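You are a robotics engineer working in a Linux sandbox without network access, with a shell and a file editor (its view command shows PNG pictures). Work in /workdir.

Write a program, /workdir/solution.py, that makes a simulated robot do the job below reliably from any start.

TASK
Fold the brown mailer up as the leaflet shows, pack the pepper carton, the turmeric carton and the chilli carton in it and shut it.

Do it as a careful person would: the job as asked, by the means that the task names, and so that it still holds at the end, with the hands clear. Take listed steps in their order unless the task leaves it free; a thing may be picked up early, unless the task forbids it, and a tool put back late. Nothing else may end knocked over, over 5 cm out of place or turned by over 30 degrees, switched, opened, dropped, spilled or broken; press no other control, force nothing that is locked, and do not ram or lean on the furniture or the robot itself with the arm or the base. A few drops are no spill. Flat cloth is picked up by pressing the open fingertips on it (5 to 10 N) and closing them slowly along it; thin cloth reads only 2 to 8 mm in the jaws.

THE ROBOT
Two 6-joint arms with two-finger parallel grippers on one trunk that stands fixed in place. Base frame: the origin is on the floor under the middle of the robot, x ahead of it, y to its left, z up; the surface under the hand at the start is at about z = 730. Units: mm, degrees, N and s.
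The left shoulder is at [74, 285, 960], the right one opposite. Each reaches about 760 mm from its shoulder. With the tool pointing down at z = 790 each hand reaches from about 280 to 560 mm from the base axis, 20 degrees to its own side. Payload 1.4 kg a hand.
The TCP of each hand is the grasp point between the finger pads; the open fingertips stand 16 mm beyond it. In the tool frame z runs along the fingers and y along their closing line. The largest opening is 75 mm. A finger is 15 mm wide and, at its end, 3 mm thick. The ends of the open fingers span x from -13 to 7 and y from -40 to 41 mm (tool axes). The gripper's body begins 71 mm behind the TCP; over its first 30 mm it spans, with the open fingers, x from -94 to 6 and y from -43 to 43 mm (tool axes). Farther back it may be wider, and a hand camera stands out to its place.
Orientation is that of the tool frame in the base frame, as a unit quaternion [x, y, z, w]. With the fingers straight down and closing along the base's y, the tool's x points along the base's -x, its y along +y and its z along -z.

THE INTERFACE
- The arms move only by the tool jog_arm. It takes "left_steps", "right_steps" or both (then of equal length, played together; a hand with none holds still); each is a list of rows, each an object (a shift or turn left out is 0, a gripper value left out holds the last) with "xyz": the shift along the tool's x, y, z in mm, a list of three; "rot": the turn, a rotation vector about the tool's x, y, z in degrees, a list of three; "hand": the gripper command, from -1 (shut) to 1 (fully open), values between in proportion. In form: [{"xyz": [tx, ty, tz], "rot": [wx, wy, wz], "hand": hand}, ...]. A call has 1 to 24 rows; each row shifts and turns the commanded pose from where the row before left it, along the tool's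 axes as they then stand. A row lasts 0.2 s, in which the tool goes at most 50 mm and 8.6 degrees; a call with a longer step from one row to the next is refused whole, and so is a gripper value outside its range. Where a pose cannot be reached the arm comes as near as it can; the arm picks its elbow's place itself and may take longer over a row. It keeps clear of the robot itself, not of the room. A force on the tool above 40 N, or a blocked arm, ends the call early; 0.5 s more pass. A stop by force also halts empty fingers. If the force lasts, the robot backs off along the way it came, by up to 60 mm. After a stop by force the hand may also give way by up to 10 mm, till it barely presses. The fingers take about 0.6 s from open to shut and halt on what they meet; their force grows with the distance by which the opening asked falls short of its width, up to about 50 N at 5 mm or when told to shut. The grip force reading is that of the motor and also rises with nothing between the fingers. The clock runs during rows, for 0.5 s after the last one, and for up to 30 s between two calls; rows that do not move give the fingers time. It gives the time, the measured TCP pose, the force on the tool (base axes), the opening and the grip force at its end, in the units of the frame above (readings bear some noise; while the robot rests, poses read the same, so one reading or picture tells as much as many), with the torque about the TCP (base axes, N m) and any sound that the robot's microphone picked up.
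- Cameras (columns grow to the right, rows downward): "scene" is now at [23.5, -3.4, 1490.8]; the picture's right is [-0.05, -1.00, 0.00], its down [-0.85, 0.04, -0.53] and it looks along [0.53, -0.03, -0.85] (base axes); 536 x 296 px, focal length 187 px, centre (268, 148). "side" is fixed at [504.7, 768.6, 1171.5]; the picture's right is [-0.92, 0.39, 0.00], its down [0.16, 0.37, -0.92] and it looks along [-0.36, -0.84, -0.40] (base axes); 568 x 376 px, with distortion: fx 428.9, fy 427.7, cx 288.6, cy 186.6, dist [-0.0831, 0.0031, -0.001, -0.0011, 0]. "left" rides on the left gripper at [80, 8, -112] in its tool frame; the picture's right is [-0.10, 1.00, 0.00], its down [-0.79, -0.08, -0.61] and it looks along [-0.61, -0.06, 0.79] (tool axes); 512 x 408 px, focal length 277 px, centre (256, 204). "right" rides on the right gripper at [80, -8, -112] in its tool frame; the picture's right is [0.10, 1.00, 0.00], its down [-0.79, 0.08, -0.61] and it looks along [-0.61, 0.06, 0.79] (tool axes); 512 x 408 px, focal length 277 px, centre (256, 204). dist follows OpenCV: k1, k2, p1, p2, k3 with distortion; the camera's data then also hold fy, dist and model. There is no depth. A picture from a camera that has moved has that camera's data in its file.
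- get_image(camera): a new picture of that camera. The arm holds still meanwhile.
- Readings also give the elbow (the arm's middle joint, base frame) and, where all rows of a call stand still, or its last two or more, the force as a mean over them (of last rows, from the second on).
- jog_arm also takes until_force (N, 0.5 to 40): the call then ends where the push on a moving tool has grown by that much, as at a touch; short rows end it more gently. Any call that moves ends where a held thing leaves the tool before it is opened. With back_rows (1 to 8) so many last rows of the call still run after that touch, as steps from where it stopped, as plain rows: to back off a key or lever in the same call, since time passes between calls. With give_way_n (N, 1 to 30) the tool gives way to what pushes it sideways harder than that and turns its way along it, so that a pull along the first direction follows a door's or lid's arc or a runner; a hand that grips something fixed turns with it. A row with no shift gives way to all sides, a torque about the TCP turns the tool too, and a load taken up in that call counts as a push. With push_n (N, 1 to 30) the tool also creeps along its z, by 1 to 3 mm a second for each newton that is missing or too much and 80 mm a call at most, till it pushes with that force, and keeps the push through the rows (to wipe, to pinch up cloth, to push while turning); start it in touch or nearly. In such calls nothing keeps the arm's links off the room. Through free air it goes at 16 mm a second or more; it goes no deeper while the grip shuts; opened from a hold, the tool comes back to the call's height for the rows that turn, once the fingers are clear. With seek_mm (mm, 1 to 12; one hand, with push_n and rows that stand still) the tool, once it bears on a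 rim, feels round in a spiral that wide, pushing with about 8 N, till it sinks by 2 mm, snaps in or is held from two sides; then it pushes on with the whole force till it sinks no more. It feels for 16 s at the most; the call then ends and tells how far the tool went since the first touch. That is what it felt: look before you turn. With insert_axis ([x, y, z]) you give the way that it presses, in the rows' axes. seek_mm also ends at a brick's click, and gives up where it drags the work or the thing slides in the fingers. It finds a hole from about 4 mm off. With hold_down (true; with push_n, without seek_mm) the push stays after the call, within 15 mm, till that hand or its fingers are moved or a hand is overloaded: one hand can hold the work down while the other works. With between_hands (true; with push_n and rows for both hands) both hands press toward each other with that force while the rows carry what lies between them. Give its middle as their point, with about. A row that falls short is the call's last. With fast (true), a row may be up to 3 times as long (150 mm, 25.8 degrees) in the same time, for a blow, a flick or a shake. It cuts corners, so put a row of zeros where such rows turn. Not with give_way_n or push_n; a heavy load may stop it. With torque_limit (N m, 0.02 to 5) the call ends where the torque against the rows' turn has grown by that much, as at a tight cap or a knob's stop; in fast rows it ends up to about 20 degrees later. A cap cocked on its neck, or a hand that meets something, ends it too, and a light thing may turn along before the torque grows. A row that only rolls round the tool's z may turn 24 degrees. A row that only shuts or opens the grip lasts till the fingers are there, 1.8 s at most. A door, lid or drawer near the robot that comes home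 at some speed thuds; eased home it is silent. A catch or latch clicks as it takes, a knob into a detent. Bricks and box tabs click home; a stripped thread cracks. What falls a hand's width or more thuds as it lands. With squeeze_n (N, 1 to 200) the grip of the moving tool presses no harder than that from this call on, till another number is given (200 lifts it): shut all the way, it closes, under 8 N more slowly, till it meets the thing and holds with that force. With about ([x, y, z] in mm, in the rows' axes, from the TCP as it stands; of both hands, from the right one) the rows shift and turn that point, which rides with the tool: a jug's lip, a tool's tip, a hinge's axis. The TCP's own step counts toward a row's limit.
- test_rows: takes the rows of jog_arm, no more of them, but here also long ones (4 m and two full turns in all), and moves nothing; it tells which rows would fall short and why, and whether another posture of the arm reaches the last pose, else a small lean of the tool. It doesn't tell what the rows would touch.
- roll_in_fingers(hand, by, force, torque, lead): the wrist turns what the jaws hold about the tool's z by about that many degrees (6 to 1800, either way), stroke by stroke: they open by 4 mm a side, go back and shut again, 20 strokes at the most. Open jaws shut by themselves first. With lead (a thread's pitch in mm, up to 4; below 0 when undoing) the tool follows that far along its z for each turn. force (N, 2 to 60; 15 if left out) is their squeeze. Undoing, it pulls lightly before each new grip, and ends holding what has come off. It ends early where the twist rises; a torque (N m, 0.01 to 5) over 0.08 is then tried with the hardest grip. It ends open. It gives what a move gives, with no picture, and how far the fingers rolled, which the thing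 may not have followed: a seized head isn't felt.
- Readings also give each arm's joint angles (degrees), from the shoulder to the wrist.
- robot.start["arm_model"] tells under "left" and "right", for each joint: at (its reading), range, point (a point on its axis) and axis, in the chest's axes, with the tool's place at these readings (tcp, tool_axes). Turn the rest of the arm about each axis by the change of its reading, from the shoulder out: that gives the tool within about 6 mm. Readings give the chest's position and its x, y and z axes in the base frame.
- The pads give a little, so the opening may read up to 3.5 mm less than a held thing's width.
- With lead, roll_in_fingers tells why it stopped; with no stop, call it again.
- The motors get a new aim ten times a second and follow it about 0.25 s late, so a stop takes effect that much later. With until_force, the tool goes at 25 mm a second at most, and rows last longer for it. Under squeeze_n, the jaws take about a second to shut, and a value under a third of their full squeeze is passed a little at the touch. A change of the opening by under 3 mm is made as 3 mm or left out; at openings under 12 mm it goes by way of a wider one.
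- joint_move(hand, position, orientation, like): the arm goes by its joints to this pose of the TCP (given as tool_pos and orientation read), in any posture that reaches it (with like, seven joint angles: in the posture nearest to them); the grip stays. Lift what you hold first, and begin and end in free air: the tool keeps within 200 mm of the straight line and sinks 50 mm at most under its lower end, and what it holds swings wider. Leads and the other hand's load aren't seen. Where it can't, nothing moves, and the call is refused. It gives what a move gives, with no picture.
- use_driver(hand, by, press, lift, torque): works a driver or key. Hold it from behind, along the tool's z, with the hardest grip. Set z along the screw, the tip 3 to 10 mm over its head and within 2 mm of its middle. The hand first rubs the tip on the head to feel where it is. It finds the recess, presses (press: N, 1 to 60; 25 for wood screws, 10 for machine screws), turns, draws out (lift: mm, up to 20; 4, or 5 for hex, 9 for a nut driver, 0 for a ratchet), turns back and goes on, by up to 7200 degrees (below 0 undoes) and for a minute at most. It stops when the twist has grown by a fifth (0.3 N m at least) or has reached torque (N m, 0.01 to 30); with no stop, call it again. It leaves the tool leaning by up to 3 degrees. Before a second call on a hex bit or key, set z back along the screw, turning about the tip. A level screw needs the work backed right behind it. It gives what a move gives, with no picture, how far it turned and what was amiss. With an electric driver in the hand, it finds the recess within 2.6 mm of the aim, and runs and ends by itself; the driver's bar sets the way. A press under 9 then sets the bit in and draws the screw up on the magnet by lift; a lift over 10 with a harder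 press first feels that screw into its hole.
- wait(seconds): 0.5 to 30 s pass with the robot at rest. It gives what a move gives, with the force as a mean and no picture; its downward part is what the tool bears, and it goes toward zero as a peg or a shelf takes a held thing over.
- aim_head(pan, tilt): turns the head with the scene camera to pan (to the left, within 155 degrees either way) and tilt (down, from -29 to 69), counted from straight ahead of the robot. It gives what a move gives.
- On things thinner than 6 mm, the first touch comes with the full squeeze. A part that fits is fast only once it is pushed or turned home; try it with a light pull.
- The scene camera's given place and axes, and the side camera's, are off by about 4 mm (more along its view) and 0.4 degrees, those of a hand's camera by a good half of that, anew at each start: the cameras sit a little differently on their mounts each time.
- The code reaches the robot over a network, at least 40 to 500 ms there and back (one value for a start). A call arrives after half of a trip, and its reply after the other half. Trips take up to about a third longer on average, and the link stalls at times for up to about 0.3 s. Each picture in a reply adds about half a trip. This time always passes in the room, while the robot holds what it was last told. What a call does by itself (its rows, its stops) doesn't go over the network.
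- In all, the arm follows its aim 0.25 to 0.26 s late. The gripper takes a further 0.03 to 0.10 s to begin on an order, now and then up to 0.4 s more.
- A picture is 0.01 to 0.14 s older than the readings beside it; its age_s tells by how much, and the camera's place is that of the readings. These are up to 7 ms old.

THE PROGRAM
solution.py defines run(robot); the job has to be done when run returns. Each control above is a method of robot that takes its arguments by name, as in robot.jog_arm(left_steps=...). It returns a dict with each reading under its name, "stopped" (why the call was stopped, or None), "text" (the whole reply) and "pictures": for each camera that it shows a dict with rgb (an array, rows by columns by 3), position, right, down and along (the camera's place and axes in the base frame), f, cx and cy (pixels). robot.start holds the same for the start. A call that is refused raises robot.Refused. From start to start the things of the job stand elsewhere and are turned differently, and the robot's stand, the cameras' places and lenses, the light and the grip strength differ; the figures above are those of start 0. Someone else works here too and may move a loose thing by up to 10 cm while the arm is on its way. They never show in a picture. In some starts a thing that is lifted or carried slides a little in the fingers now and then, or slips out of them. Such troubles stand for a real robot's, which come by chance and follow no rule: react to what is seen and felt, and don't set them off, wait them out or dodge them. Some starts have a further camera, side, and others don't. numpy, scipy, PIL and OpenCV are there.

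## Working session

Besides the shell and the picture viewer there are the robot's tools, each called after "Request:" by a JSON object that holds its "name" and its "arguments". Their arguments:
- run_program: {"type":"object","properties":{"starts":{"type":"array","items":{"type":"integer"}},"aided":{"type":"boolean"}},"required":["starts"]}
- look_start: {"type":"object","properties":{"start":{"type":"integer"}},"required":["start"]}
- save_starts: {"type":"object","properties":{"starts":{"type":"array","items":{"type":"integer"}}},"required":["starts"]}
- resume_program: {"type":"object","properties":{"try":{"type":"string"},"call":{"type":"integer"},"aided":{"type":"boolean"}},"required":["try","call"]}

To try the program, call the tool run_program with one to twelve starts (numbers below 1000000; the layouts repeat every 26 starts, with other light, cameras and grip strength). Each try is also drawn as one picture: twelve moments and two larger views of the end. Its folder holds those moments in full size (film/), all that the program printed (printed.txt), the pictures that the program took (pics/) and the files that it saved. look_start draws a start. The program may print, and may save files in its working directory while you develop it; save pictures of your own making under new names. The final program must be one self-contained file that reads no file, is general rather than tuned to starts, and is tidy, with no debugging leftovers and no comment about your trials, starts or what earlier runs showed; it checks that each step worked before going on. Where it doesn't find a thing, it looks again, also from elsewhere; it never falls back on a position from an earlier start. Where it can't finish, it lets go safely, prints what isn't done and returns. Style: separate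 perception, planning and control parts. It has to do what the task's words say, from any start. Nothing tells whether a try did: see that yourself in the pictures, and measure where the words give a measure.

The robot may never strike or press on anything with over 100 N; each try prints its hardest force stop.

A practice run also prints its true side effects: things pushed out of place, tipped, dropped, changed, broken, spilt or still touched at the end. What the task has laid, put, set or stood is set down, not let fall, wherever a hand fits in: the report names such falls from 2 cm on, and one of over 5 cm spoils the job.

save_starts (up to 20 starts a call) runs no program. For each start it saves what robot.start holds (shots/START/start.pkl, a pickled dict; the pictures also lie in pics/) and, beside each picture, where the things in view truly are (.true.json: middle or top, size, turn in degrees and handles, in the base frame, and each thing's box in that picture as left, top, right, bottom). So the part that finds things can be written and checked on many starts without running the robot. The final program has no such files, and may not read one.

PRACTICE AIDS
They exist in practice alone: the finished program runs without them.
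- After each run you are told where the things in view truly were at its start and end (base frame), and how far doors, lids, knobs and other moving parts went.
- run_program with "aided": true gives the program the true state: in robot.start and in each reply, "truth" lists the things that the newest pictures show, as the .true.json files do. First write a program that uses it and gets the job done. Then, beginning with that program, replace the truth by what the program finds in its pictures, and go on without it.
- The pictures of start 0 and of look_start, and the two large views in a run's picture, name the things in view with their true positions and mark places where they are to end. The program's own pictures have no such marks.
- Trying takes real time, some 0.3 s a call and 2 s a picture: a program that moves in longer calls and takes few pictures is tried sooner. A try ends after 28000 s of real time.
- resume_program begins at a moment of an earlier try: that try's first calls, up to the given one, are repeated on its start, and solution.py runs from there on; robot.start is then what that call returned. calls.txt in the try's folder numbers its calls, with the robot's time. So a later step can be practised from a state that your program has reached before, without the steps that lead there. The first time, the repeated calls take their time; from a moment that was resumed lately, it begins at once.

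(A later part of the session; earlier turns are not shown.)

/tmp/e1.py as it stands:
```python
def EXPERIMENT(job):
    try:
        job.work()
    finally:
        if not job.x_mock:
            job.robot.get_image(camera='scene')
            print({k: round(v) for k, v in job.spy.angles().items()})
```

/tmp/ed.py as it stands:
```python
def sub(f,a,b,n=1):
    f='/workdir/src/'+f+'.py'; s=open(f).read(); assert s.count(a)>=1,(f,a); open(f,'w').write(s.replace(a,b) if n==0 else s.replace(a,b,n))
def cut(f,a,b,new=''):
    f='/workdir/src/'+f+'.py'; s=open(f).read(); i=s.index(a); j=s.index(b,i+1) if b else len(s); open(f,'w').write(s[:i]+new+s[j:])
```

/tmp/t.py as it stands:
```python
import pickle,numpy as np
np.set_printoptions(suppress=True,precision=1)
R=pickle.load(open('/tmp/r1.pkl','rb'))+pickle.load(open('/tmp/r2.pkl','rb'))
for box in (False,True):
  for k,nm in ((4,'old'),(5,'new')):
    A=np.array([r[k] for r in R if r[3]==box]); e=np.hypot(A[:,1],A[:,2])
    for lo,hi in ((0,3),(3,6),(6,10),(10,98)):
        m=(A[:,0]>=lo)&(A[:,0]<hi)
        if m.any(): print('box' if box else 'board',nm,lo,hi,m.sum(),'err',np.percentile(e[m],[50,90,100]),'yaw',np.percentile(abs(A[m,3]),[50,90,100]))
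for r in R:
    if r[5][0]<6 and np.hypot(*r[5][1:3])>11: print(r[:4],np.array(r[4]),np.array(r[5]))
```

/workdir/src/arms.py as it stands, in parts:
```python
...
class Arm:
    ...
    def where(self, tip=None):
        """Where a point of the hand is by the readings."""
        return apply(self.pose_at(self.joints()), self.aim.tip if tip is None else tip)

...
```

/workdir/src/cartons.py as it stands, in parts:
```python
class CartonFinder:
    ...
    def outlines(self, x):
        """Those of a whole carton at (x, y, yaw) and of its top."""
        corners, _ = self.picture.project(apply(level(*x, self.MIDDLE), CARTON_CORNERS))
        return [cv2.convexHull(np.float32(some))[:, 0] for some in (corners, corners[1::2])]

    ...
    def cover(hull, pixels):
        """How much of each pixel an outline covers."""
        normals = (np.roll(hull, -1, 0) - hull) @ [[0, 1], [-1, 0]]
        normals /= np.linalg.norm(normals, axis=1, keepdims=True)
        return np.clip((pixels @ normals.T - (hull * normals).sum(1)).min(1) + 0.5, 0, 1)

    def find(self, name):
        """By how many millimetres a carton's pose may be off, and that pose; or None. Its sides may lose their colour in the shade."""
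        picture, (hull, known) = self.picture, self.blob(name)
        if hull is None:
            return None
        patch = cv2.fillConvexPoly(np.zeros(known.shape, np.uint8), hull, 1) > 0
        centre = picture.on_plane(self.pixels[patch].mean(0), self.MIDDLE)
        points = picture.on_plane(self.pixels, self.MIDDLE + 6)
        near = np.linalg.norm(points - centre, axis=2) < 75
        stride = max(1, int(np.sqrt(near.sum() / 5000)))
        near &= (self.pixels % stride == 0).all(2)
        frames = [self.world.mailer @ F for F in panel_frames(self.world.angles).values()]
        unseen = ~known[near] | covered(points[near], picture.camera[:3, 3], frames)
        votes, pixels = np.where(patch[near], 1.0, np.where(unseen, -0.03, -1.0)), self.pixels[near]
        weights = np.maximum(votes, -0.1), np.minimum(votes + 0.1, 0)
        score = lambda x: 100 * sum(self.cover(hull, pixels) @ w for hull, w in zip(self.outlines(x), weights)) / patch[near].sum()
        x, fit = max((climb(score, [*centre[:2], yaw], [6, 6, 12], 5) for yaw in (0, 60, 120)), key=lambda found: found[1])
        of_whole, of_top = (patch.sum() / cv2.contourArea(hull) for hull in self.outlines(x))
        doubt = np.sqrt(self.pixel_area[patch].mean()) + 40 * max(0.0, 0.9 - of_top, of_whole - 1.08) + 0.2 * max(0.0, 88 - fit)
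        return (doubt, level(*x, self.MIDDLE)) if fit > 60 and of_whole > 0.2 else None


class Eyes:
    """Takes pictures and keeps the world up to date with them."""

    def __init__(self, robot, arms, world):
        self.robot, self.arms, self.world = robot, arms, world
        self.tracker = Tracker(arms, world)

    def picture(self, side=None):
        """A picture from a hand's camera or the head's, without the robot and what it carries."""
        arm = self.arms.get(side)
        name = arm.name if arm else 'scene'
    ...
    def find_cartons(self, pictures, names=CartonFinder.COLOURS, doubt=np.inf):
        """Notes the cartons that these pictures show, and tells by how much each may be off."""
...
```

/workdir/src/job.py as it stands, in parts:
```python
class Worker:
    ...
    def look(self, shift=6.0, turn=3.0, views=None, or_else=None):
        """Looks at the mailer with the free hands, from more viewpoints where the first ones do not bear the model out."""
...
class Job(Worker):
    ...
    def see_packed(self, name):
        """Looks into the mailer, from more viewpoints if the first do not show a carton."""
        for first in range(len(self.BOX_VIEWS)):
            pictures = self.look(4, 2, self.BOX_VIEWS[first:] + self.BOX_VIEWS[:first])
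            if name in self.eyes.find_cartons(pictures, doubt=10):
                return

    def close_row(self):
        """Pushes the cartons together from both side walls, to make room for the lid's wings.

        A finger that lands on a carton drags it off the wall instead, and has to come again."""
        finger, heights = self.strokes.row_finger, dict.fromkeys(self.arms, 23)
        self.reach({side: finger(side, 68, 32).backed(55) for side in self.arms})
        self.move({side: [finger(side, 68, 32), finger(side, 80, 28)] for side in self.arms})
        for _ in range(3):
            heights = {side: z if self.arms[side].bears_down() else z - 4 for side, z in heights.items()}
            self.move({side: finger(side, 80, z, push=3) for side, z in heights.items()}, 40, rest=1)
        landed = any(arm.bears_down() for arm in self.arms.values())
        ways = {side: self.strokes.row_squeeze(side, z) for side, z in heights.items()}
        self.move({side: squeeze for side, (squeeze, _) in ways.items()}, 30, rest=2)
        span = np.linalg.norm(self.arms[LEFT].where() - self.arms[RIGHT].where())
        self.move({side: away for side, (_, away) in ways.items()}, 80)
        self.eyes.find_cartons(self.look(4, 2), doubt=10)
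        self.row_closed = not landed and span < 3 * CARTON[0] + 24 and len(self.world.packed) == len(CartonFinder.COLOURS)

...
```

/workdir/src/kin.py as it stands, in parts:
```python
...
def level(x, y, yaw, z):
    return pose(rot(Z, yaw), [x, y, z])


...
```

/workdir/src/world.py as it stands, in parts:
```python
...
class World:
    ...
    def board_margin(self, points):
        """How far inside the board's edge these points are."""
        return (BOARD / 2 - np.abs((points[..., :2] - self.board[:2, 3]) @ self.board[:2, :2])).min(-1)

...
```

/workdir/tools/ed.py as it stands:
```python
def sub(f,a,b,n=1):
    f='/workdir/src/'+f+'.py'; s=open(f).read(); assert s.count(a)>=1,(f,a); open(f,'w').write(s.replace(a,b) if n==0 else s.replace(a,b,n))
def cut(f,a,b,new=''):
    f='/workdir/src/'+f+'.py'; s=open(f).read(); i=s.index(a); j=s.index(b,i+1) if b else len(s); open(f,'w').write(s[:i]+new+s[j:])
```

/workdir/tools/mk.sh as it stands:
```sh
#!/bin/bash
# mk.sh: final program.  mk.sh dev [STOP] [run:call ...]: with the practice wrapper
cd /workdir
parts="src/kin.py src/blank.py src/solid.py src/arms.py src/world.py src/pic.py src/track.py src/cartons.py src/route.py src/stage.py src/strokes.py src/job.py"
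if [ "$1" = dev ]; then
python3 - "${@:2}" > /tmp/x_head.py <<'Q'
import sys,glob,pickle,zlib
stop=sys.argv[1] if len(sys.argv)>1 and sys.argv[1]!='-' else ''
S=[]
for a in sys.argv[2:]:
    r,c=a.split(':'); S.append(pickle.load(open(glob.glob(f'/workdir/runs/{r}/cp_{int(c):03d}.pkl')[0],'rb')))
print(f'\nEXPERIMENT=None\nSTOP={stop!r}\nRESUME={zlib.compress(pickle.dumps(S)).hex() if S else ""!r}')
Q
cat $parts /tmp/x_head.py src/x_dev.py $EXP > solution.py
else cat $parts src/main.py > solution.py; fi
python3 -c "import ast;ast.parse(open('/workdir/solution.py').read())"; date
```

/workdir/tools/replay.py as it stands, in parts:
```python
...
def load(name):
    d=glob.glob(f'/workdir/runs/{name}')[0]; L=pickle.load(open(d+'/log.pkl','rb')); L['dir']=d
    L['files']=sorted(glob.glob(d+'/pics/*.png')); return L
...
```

```bash
cd /workdir/tools; cat > /tmp/p.py <<'E'
from ed import *
cut('cartons',"        of_whole, of_top =","\n\nclass Eyes",'''        whole, top = self.outlines(x)
        of_whole, of_top = (patch.sum() / cv2.contourArea(hull) for hull in (whole, top))
        in_view = stride ** 2 * self.cover(whole, pixels) @ (patch[near] | ~unseen) / cv2.contourArea(whole)
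        flaws = [40 * (0.92 - of_top), 40 * (of_whole - 1.08), 25 * (0.93 - in_view), 0.2 * (88 - fit), 15 - self.world.board_margin(x)]
        doubt = np.sqrt(self.pixel_area[patch].mean()) + np.maximum(flaws, 0).sum()
        return (doubt, level(*x, self.MIDDLE)) if fit > 60 and of_whole > 0.2 else None
''')
E
python3 /tmp/p.py; cd ..; EXP=/tmp/e1.py tools/mk.sh dev; (tools/py tools/t_cart2.py /tmp/r1.pkl 053_start{57,58,59,62,72,74} &  tools/py tools/t_cart2.py /tmp/r2.pkl 053_start{54,76,70,60,65,66}; wait) 2>&1 | tail;  sed -i 's/>11: print/>14 and r[0]!="053_start60": print/' /tmp/t.py; python3 /tmp/t.py | grep -v old
```

```text
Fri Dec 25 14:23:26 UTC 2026
board new 0 3 132 err [ 5.3 10.9 19.1] yaw [ 0.5  1.2 17. ]
board new 3 6 11 err [ 8.4 19.6 20.9] yaw [1. 5. 6.]
board new 6 10 5 err [16.3 18.1 18.3] yaw [ 1.  44.9 71.5]
board new 10 98 31 err [ 15.9 385.3 491.7] yaw [ 7. 84. 88.]
box new 0 3 60 err [ 6.4 12.5 15.5] yaw [1.8 3.  3.8]
box new 3 6 11 err [ 5.6 15.9 16.4] yaw [1.  1.8 2. ]
box new 6 10 18 err [ 6.4 10.4 15.3] yaw [0.4 1.3 4. ]
box new 10 98 22 err [  8.1  16.6 550.5] yaw [ 0.5 27.1 89. ]
('053_start58', 24, 'tur', False) [ 4.2  3.4 10.5 -7. ] [ 3.6  2.2 15.8  5. ]
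('053_start58', 30, 'tur', False) [ 2.6 -6.5 14.  -3.8] [ 2.6 -7.2 15.9  0. ]
('053_start58', 234, 'chi', False) [ 4.6 -3.5 15.8  4. ] [ 3.5 -6.2 19.9  2.5]
('053_start58', 256, 'chi', False) [  6.1 -17.4  -6.7  -8. ] [  4.7 -17.4  -9.    1. ]
('053_start65', 190, 'pep', False) [  0.7  -0.8 -28.9   1.5] [  0.9   3.3 -18.8   2.2]
('053_start65', 254, 'chi', True) [  2.3  13.  -16.8  -5. ] [  1.4   9.2 -12.3  -2. ]
```

```bash
cd /workdir/tools; cat > /tmp/p.py <<'E'
from ed import *
sub('cartons',"""        votes, pixels = np.where(patch[near], 1.0, np.where(unseen, -0.03, -1.0)), self.pixels[near]
        weights = np.maximum(votes, -0.1), np.minimum(votes + 0.1, 0)
""","""        pixels = self.pixels[near]
        weights = np.where(patch[near], 0.9, np.where(unseen, -0.03, -0.06)), np.where(patch[near], 0.15, np.where(unseen, -0.03, -1.0))
""")
sub('job',"self.eyes.find_cartons(pictures, doubt=10)","self.eyes.find_cartons(pictures, doubt=14)")
sub('job',"self.eyes.find_cartons(self.look(4, 2), doubt=10)","self.eyes.find_cartons(self.look(4, 2), doubt=14)")
E
python3 /tmp/p.py; cd ..; EXP=/tmp/e1.py tools/mk.sh dev; (tools/py tools/t_cart2.py /tmp/r1.pkl 053_start{57,58,59,62,72,74} &  tools/py tools/t_cart2.py /tmp/r2.pkl 053_start{54,76,70,60,65,66}; wait) 2>&1 | tail;  sed -i 's/(6,10),(10,98)/(6,14),(14,98)/' /tmp/t.py; python3 /tmp/t.py | grep -v old
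```

```text
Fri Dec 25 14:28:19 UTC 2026
board new 0 3 133 err [ 5.4 10.9 18.5] yaw [ 0.5  1.5 21.8]
board new 3 6 12 err [11.9 19.5 21.2] yaw [ 4.  66.5 89.5]
board new 6 14 9 err [ 19.9  63.7 163.6] yaw [ 7.  64.9 88.2]
board new 14 98 26 err [ 17.8 486.5 496. ] yaw [47.8 82.  88.5]
box new 0 3 60 err [ 6.  12.5 15.5] yaw [1.5 3.  5. ]
box new 3 6 12 err [ 5.7 15.2 16.4] yaw [0.9 1.7 2. ]
box new 6 14 25 err [  6.3  13.2 549.7] yaw [ 0.5  1.4 30. ]
box new 14 98 12 err [ 8.7 13.7 14. ] yaw [0.5 0.8 1. ]
('053_start58', 24, 'tur', False) [ 4.2  3.4 10.5 -7. ] [ 3.6  1.9 16.5  8. ]
('053_start58', 30, 'tur', False) [ 2.6 -6.5 14.  -3.8] [ 2.6 -8.  16.7  0.8]
('053_start58', 234, 'chi', False) [ 4.6 -3.5 15.8  4. ] [ 3.5 -6.2 20.3  2.5]
('053_start58', 256, 'chi', False) [  6.1 -17.4  -6.7  -8. ] [  3.8 -17.4  -9.    1. ]
('053_start59', 11, 'tur', False) [13.1 -0.3 10.2 -1. ] [  6.  -12.3  14.  -73. ]
('053_start65', 254, 'chi', True) [  2.3  13.  -16.8  -5. ] [  1.4   8.5 -11.9  -1.2]
('053_start66', 310, 'chi', False) [12.8  8.7 -2.4 -0.2] [  5.4   8.   12.2 -89.5]
```

```bash
cd /workdir/tools; cat > /tmp/p.py <<'E'
from ed import *
sub('job',"self.eyes.find_cartons(pictures, doubt=14)","self.eyes.find_cartons(pictures, [name], 14)")
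sub('job',"self.eyes.find_cartons(self.look(4, 2), doubt=14)","self.eyes.find_cartons(self.look(4, 2), doubt=5)")
E
python3 /tmp/p.py; cd ..; cat > /tmp/t.py <<'E'
import pickle,glob,numpy as np
from scipy.spatial.transform import Rotation as Rot
np.set_printoptions(suppress=True,precision=0)
n=0
for d in sorted(glob.glob('/workdir/runs/05[23]_*')+glob.glob('/workdir/runs/047_*')):
    L=pickle.load(open(d+'/log.pkl','rb')); held={}
    for k,c in enumerate(L['log']):
        r=c['reply']
        if c['call']!='jog_arm': continue
        for h in ('left','right'):
            if 34<r[h+'_gripper_width']<40 and r[h+'_grasp_force']>15:
                R=Rot.from_quat(r[h+'_orientation']).as_matrix()
                for t in r.get('truth') or []:
                    if t['name'].endswith('carton'):
                        p=R.T@(np.array(t['centre'])-r[h+'_tool_pos'])
                        if np.linalg.norm(p)<50: held.setdefault(t['name'],[]).append((k+1,p,t['tilt'],r[h+'_grasp_force']))
    for nm,H in held.items():
        n+=1; P=np.array([h[1] for h in H]); s=np.ptp(P,axis=0)
        if s.max()>8 or max(h[2] for h in H[:3])>9: print(d[-11:],nm[:3],[(h[0],h[1],h[2]) for h in H])
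print(n)
E
python3 /tmp/t.py | cut -c1-330; grep -il "slip\|slid" runs/05[23]_*/printed.txt runs/047*/printed.txt runs/05[23]*/calls.txt | head
```

```text
047_start28 pep [(192, array([-4.,  1., 15.]), 0), (193, array([-4.,  1., 16.]), 0), (194, array([-3., -2., 17.]), 7), (196, array([-3., -2., 18.]), 7), (197, array([-3., -2., 17.]), 7), (198, array([-5., -0., 18.]), 12), (233, array([ 0., 38., 27.]), 0)]
047_start28 tur [(227, array([-0.,  1., 19.]), 0), (228, array([ 1.,  1., 20.]), 0), (229, array([-1., -9., 24.]), 1), (231, array([ -1., -11.,  25.]), 1), (232, array([ -1., -10.,  24.]), 1), (233, array([ -2., -11.,  25.]), 0), (267, array([-2., 42., 23.]), 0), (268, array([-2., 41., 23.]), 0)]
047_start28 chi [(262, array([ 1.,  1., 21.]), 0), (263, array([ 2.,  1., 23.]), 0), (264, array([ 1., -6., 24.]), 12), (266, array([ 1., -6., 25.]), 12), (267, array([ 0., -7., 25.]), 12), (268, array([ 0., -8., 24.]), 11)]
047_start29 pep [(203, array([-5., -6., 22.]), 0), (204, array([-5., -7., 22.]), 0), (205, array([-3., 13., 25.]), 7), (207, array([-3., 13., 26.]), 7), (208, array([-4., 14., 26.]), 8), (209, array([-4., 14., 27.]), 12), (226, array([-0., 40., 25.]), 0)]
047_start29 tur [(220, array([-1.,  3., 23.]), 0), (221, array([ 1.,  3., 24.]), 1), (222, array([-3., -6., 23.]), 1), (224, array([-4., -6., 24.]), 1), (225, array([-3., -6., 24.]), 1), (226, array([-5., -6., 24.]), 0), (252, array([-7., 43., 22.]), 0)]
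047_start29 chi [(246, array([-2.,  0., 23.]), 0), (247, array([-1., -0., 24.]), 1), (248, array([-3., -4., 22.]), 11), (250, array([-4., -4., 22.]), 11), (251, array([-5., -4., 22.]), 11), (252, array([-3., -4., 22.]), 9)]
047_start31 pep [(189, array([-3., -1., 18.]), 0), (190, array([-2., -2., 19.]), 0), (191, array([ 0., -1., 19.]), 7), (193, array([ 0., -1., 19.]), 8), (194, array([-1.,  1., 19.]), 8), (195, array([-1.,  1., 20.]), 11), (212, array([ 3., 35., 28.]), 0), (250, array([  7., -12.,  43.]), 1), (253, array([ 3., -5., 46.]), 1), (28
047_start31 tur [(206, array([ 4., -3., 21.]), 0), (207, array([ 5., -3., 23.]), 0), (208, array([  2., -12.,  25.]), 0), (210, array([  2., -12.,  25.]), 0), (211, array([  1., -13.,  25.]), 0), (212, array([ -1., -14.,  26.]), 0)]
047_start31 chi [(241, array([ 1.,  0., 21.]), 0), (242, array([ 2.,  0., 23.]), 0), (243, array([ -0., -10.,  27.]), 12), (245, array([  0., -10.,  27.]), 12), (247, array([  0., -10.,  27.]), 12), (249, array([  3., -15.,  26.]), 7), (250, array([ -0., -16.,  25.]), 7), (251, array([  4., -15.,  27.]), 6), (252, array([  2., -
047_start32 tur [(248, array([15.,  8., 25.]), 0), (249, array([34., 20., 30.]), 2), (250, array([  4., -14.,  32.]), 2), (252, array([ 10., -21.,  34.]), 1), (254, array([ 10., -21.,  33.]), 1)]
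047_start33 pep [(212, array([-5.,  3., 11.]), 0), (213, array([-5.,  3., 12.]), 0), (214, array([-7., -7., 11.]), 15), (216, array([-6., -7., 10.]), 15), (218, array([-7., -7., 10.]), 15), (220, array([-6.,  3., 11.]), 13), (221, array([-8.,  2., 10.]), 10), (222, array([-8.,  2., 11.]), 10), (242, array([-5.,  2., 13.]), 0), (
047_start33 tur [(259, array([-3.,  2., 19.]), 0), (260, array([-2.,  2., 21.]), 0), (261, array([-5., -7., 19.]), 9), (263, array([-5., -6., 19.]), 9), (265, array([-5., -6., 19.]), 9), (267, array([-4.,  3., 21.]), 8), (268, array([-6.,  2., 19.]), 8), (269, array([-5.,  3., 19.]), 8), (289, array([-2.,  3., 19.]), 0), (290, a
047_start39 tur [(218, array([ 1., -0., 14.]), 0), (219, array([ 2., -1., 15.]), 1), (220, array([ 1.,  2., 16.]), 0), (222, array([ 1.,  2., 16.]), 0), (223, array([-0.,  1., 16.]), 0), (224, array([-1., -1., 16.]), 1), (241, array([ 0., 48., 12.]), 0)]
047_start39 chi [(235, array([-3., -1., 16.]), 0), (236, array([-1.,  1., 17.]), 0), (237, array([-1.,  1., 16.]), 11), (239, array([-1.,  1., 16.]), 11), (240, array([-2., -0., 16.]), 11), (241, array([-1.,  0., 16.]), 10)]
047_start40 pep [(194, array([10., -3.,  8.]), 0), (195, array([10., -3.,  8.]), 0), (196, array([10., -7.,  7.]), 7), (198, array([ 9., -6.,  7.]), 7), (199, array([ 9., -6.,  8.]), 8), (200, array([ 9., -5.,  9.]), 12), (226, array([10., 45., 14.]), 0)]
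047_start40 tur [(220, array([ 2., -1., 17.]), 0), (221, array([ 3., -1., 18.]), 0), (222, array([ 5., -2., 19.]), 0), (224, array([ 6., -2., 20.]), 0), (225, array([ 4., -4., 20.]), 0), (226, array([ 3., -5., 20.]), 1), (242, array([ 1., 46., 19.]), 0), (243, array([-0., 43., 17.]), 0)]
047_start40 chi [(237, array([ 1., -1., 15.]), 0), (238, array([ 0.,  1., 17.]), 0), (239, array([ 3., -1., 21.]), 12), (241, array([ 4., -2., 22.]), 12), (242, array([ 3., -2., 21.]), 11), (243, array([ 4., -2., 21.]), 9)]
047_start41 pep [(199, array([-0.,  2., 15.]), 0), (200, array([ 1.,  1., 16.]), 0), (201, array([-2.,  6., 19.]), 8), (203, array([-2.,  7., 19.]), 8), (204, array([-3.,  7., 19.]), 8), (205, array([-3.,  7., 19.]), 12), (222, array([ 7., 38., 19.]), 0)]
047_start41 tur [(216, array([-2., -1., 18.]), 0), (217, array([-1., -0., 18.]), 0), (218, array([-1., -7., 23.]), 0), (220, array([-1., -8., 24.]), 1), (221, array([-2., -8., 24.]), 0), (222, array([-2., -9., 25.]), 0), (247, array([-6., 39., 24.]), 0), (248, array([-6., 39., 23.]), 0)]
047_start41 chi [(242, array([-5., -1., 17.]), 0), (243, array([-3., -1., 18.]), 0), (244, array([-2., -6., 24.]), 11), (246, array([-2., -7., 24.]), 11), (247, array([-3., -7., 25.]), 11), (248, array([-2., -7., 24.]), 10)]
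047_start44 pep [(205, array([-1.,  2., 17.]), 0), (206, array([-1.,  2., 18.]), 0), (207, array([-7., 10., 25.]), 7), (209, array([-7., 10., 24.]), 8), (210, array([-6., 10., 25.]), 7), (211, array([-7., 11., 25.]), 12)]
047_start44 tur [(231, array([-3.,  1., 20.]), 1), (232, array([-3.,  2., 22.]), 1), (233, array([-4., -0., 20.]), 0), (235, array([-4., -0., 20.]), 0), (236, array([-5., -1., 22.]), 0), (237, array([-6., -2., 22.]), 0), (272, array([-8., 43., 19.]), 0), (273, array([-8., 45., 17.]), 0)]
047_start44 chi [(267, array([-4.,  0., 18.]), 0), (268, array([-4., -0., 18.]), 1), (269, array([-3.,  1., 17.]), 11), (271, array([-4., -1., 19.]), 11), (272, array([-5., -1., 19.]), 11), (273, array([-4., -1., 18.]), 10)]
052_start27 pep [(218, array([-6.,  1., 19.]), 0), (219, array([-3.,  1., 19.]), 0), (220, array([-8.,  9., 22.]), 7), (222, array([-8.,  9., 22.]), 8), (223, array([-9., 10., 22.]), 8), (224, array([-9., 10., 23.]), 12)]
052_start34 pep [(240, array([-6., -4., 17.]), 0), (241, array([-4., -4., 17.]), 0), (242, array([-6.,  6., 17.]), 7), (244, array([-5.,  5., 16.]), 7), (245, array([-6.,  5., 16.]), 8), (246, array([-6.,  6., 17.]), 12)]
052_start47 pep [(211, array([-2.,  3., 16.]), 0), (212, array([-1.,  2., 16.]), 0), (213, array([-9., 11., 21.]), 7), (215, array([-9., 11., 20.]), 7), (216, array([-9., 12., 20.]), 7), (217, array([-9., 12., 20.]), 11)]
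052_start51 pep [(220, array([-8., -0., 17.]), 0), (221, array([-7., -1., 18.]), 0), (222, array([-8.,  7., 19.]), 7), (224, array([-8.,  7., 18.]), 7), (225, array([-9.,  8., 19.]), 7), (226, array([-9.,  8., 19.]), 11)]
053_start54 pep [(201, array([-10.,   1.,  10.]), 0), (202, array([-8.,  0., 11.]), 0), (203, array([-8., -2., 12.]), 9), (205, array([-9., -1., 11.]), 9), (206, array([-9., -1., 12.]), 9), (207, array([-9.,  0., 12.]), 13), (233, array([-4., 36., 29.]), 0)]
053_start54 tur [(227, array([-3.,  1., 17.]), 0), (228, array([-2.,  2., 17.]), 0), (229, array([-3., -9., 20.]), 1), (231, array([ -4., -10.,  21.]), 1), (232, array([ -5., -11.,  21.]), 1), (233, array([ -6., -11.,  21.]), 0), (267, array([-4., 39., 24.]), 0), (268, array([-3., 37., 22.]), 0)]
053_start54 chi [(262, array([-7.,  1., 18.]), 0), (263, array([-6.,  2., 19.]), 0), (264, array([-6., -9., 21.]), 12), (266, array([-7., -8., 21.]), 12), (267, array([-8., -9., 22.]), 12), (268, array([-7., -9., 22.]), 10)]
053_start57 pep [(217, array([-7., -2., 13.]), 0), (218, array([-5., -2., 14.]), 0), (219, array([-3., -0., 13.]), 7), (221, array([-4.,  0., 13.]), 7), (222, array([-4.,  1., 13.]), 7), (223, array([-4.,  1., 14.]), 12), (241, array([-1., 37., 27.]), 0)]
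053_start57 tur [(234, array([-5., -3., 21.]), 0), (235, array([-4., -2., 23.]), 1), (236, array([-5., -4., 23.]), 1), (237, array([ -8., -13.,  26.]), 1), (239, array([ -9., -12.,  25.]), 1), (240, array([ -8., -13.,  25.]), 1), (241, array([ -9., -14.,  26.]), 1), (275, array([-6., 42., 25.]), 0), (276, array([-8., 39., 24.]),
053_start57 chi [(270, array([-4., -1., 18.]), 0), (271, array([-2., -1., 19.]), 0), (272, array([ -7., -11.,  25.]), 12), (274, array([ -7., -11.,  26.]), 12), (275, array([ -9., -13.,  26.]), 12), (276, array([ -7., -12.,  25.]), 10)]
053_start58 pep [(212, array([-7.,  0., 15.]), 0), (213, array([-7., -1., 16.]), 0), (214, array([-7.,  3., 18.]), 9), (216, array([-8.,  4., 17.]), 9), (217, array([-8.,  5., 18.]), 9), (218, array([-8.,  6., 19.]), 13), (242, array([ 0., 29., 36.]), 0)]
053_start58 tur [(236, array([ 0.,  3., 22.]), 0), (237, array([ 2.,  6., 24.]), 0), (238, array([ -4., -20.,  30.]), 0), (240, array([ -3., -20.,  31.]), 0), (241, array([ -4., -20.,  32.]), 0), (242, array([ -5., -21.,  32.]), 0), (277, array([-1., 35., 29.]), 0), (278, array([-3., 34., 28.]), 0)]
053_start58 chi [(272, array([-3., -0., 17.]), 0), (273, array([-1.,  1., 18.]), 0), (274, array([ -4., -16.,  27.]), 12), (276, array([ -4., -16.,  28.]), 11), (277, array([ -4., -17.,  29.]), 12), (278, array([ -4., -17.,  29.]), 10)]
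053_start59 pep [(222, array([-12.,  -3.,   9.]), 0), (223, array([-11.,  -3.,  10.]), 1), (224, array([-8., -8.,  7.]), 7), (226, array([-9., -7.,  8.]), 7), (227, array([-9., -7.,  8.]), 7), (228, array([-8., -6.,  9.]), 12), (245, array([-6., 40., 24.]), 0)]
053_start59 tur [(239, array([-7.,  3., 17.]), 0), (240, array([-5.,  3., 17.]), 0), (241, array([-5., -6., 17.]), 1), (243, array([-5., -7., 17.]), 1), (244, array([-6., -9., 17.]), 1), (245, array([-6., -9., 17.]), 1), (261, array([-5., 45., 18.]), 0), (262, array([-7., 41., 18.]), 0)]
053_start59 chi [(256, array([-5.,  1., 15.]), 0), (257, array([-4.,  0., 17.]), 0), (258, array([-6., -5., 17.]), 11), (260, array([-6., -5., 16.]), 11), (261, array([-7., -6., 16.]), 12), (262, array([-5., -6., 16.]), 9)]
053_start60 pep [(200, array([-5., -5., 18.]), 0), (201, array([-4., -6., 18.]), 1), (202, array([-5.,  6., 16.]), 7), (204, array([-5.,  6., 16.]), 7), (205, array([-5.,  6., 16.]), 7), (206, array([-6.,  6., 18.]), 11), (241, array([ 4., 36., 26.]), 0)]
053_start60 tur [(235, array([-3., -1., 18.]), 0), (236, array([-1., -2., 19.]), 0), (237, array([ -4., -10.,  23.]), 0), (239, array([ -5., -11.,  23.]), 1), (240, array([ -5., -11.,  23.]), 1), (241, array([ -6., -12.,  24.]), 1), (257, array([-3., 40., 25.]), 0), (258, array([-5., 37., 23.]), 0)]
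053_start60 chi [(252, array([-2., -2., 17.]), 0), (253, array([-1., -2., 19.]), 0), (254, array([-4., -9., 22.]), 11), (256, array([-5., -9., 20.]), 11), (257, array([ -6., -11.,  21.]), 11), (258, array([-3., -9., 21.]), 9)]
053_start62 chi [(295, array([-8., -1.,  9.]), 0), (296, array([-7., -0., 11.]), 0), (297, array([-5.,  4., 12.]), 11), (299, array([-6.,  3., 11.]), 11), (300, array([-6.,  2., 11.]), 11), (301, array([-6.,  3., 12.]), 9)]
053_start65 pep [(201, array([-6.,  0., 12.]), 0), (202, array([-6., -1., 13.]), 0), (203, array([-4., -3., 12.]), 12), (205, array([-5., -2., 12.]), 13), (206, array([-4., -1., 12.]), 13), (207, array([-4., -1., 13.]), 16), (224, array([ 1., 45., 17.]), 0)]
053_start65 tur [(218, array([-2., -1.,  8.]), 1), (219, array([-1., -1.,  9.]), 1), (220, array([-3.,  1., 10.]), 1), (222, array([-2.,  1., 11.]), 1), (223, array([-2.,  1., 11.]), 1), (224, array([-3., -1., 11.]), 1), (241, array([-1., 49.,  9.]), 0)]
053_start65 chi [(235, array([-9., -1., 12.]), 0), (236, array([-7., -1., 13.]), 1), (237, array([-5.,  3., 12.]), 11), (239, array([-6.,  1., 12.]), 11), (240, array([-6.,  1., 12.]), 11), (241, array([-6.,  2., 12.]), 8)]
053_start66 pep [(286, array([10., -3.,  2.]), 0), (287, array([11., -3.,  2.]), 0), (288, array([ 9., -7.,  1.]), 7), (290, array([ 8., -6.,  2.]), 7), (291, array([ 8., -5.,  2.]), 8), (292, array([ 8., -5.,  2.]), 12), (318, array([ 8., 45., 10.]), 0)]
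053_start66 tur [(312, array([-7., -5., 13.]), 0), (313, array([-5., -3., 15.]), 1), (314, array([-2., -2., 15.]), 1), (316, array([-3., -3., 16.]), 0), (317, array([-3., -5., 15.]), 0), (318, array([-3., -5., 16.]), 0), (334, array([-3., 47., 15.]), 0), (335, array([-6., 44., 14.]), 0)]
053_start66 chi [(329, array([-4., -1.,  9.]), 0), (330, array([-3.,  0., 10.]), 1), (331, array([ 0., -1., 16.]), 11), (333, array([-1., -3., 17.]), 11), (334, array([-1., -3., 17.]), 11), (335, array([-1., -2., 16.]), 9)]
053_start70 pep [(200, array([-2.,  1., 11.]), 0), (201, array([-2.,  2., 14.]), 0), (202, array([-8., 10., 19.]), 7), (204, array([-8., 10., 19.]), 7), (205, array([-8., 10., 19.]), 8), (206, array([-9., 10., 19.]), 12), (232, array([-7., 47., 15.]), 0)]
053_start70 chi [(262, array([-8., -0., 13.]), 0), (263, array([-7., -1., 14.]), 1), (264, array([-7.,  1., 13.]), 11), (266, array([-8., -0., 13.]), 11), (267, array([-7.,  0., 14.]), 11), (268, array([-7., -1., 14.]), 9)]
053_start72 pep [(193, array([-6., -1., 11.]), 0), (194, array([-6., -1., 12.]), 0), (195, array([-6.,  0., 12.]), 13), (197, array([-6.,  1., 12.]), 14), (198, array([-6.,  1., 12.]), 14), (199, array([-6.,  2., 13.]), 17), (234, array([-5., 42., 21.]), 0)]
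053_start72 tur [(228, array([-5.,  2., 15.]), 0), (229, array([-4.,  2., 16.]), 0), (230, array([-6., -5., 20.]), 0), (232, array([-6., -4., 20.]), 0), (233, array([-6., -6., 20.]), 1), (234, array([-7., -6., 20.]), 0), (260, array([-10.,  43.,  19.]), 0)]
053_start72 chi [(254, array([-5., -2., 16.]), 0), (255, array([-4., -2., 18.]), 0), (256, array([-4., -3., 18.]), 11), (258, array([-5., -4., 19.]), 11), (259, array([-4., -4., 19.]), 11), (260, array([-4., -3., 19.]), 9)]
053_start74 pep [(200, array([-7., -1., 12.]), 0), (201, array([-6., -1., 13.]), 0), (202, array([-2.,  2., 19.]), 8), (204, array([-2.,  3., 19.]), 8), (205, array([-3.,  3., 18.]), 9), (206, array([-3.,  4., 20.]), 12), (223, array([-1., 39., 26.]), 0)]
053_start74 tur [(217, array([-6.,  1., 19.]), 0), (218, array([-4.,  1., 21.]), 0), (219, array([ -7., -10.,  23.]), 4), (221, array([ -7., -11.,  24.]), 4), (222, array([ -7., -11.,  24.]), 4), (223, array([ -8., -12.,  24.]), 4), (248, array([-4., 38., 23.]), 0), (249, array([-5., 36., 22.]), 0)]
053_start74 chi [(243, array([ 3.,  0., 16.]), 0), (244, array([ 6., -1., 18.]), 0), (245, array([-2., -9., 17.]), 11), (247, array([-2., -9., 17.]), 11), (248, array([ -3., -10.,  18.]), 12), (249, array([ -2., -10.,  18.]), 10)]
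053_start76 pep [(198, array([5., 2., 8.]), 0), (199, array([6., 2., 9.]), 0), (200, array([ 8.,  6., 11.]), 8), (202, array([ 8.,  6., 11.]), 8), (203, array([ 8.,  6., 11.]), 8), (204, array([ 7.,  7., 12.]), 12), (221, array([14., 42., 13.]), 0)]
053_start76 tur [(215, array([-8., -0., 15.]), 0), (216, array([-6.,  1., 15.]), 1), (217, array([-5., -2., 18.]), 1), (219, array([-7., -2., 17.]), 1), (220, array([-8., -4., 18.]), 1), (221, array([-8., -4., 19.]), 1), (238, array([-6., 44., 20.]), 0)]
053_start76 chi [(232, array([-4., -0., 14.]), 0), (233, array([-4., -0., 14.]), 0), (234, array([-4., -1., 15.]), 11), (236, array([-5., -2., 16.]), 11), (237, array([-4., -3., 16.]), 11), (238, array([-3., -2., 16.]), 8)]
74
```

```bash
cd /workdir; ls; wc -l src/*; cat tools/mk.sh; cat /tmp/e1.py
```

```text
old
pics
runs
shots
solution.py
src
start0
tools
v
   222 src/arms.py
    58 src/blank.py
   108 src/cartons.py
   585 src/job.py
   151 src/kin.py
     9 src/main.py
   123 src/pic.py
    90 src/route.py
    71 src/solid.py
   197 src/stage.py
   190 src/strokes.py
   368 src/track.py
   104 src/world.py
   188 src/x_dev.py
  2464 total
#!/bin/bash
# mk.sh: final program.  mk.sh dev [STOP] [run:call ...]: with the practice wrapper
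cd /workdir
parts="src/kin.py src/blank.py src/solid.py src/arms.py src/world.py src/pic.py src/track.py src/cartons.py src/route.py src/stage.py src/strokes.py src/job.py"
if [ "$1" = dev ]; then
python3 - "${@:2}" > /tmp/x_head.py <<'Q'
import sys,glob,pickle,zlib
stop=sys.argv[1] if len(sys.argv)>1 and sys.argv[1]!='-' else ''
S=[]
for a in sys.argv[2:]:
    r,c=a.split(':'); S.append(pickle.load(open(glob.glob(f'/workdir/runs/{r}/cp_{int(c):03d}.pkl')[0],'rb')))
print(f'\nEXPERIMENT=None\nSTOP={stop!r}\nRESUME={zlib.compress(pickle.dumps(S)).hex() if S else ""!r}')
Q
cat $parts /tmp/x_head.py src/x_dev.py $EXP > solution.py
else cat $parts src/main.py > solution.py; fi
python3 -c "import ast;ast.parse(open('/workdir/solution.py').read())"; date
def EXPERIMENT(job):
    try:
        job.work()
    finally:
        if not job.x_mock:
            job.robot.get_image(camera='scene')
            print({k: round(v) for k, v in job.spy.angles().items()})
```

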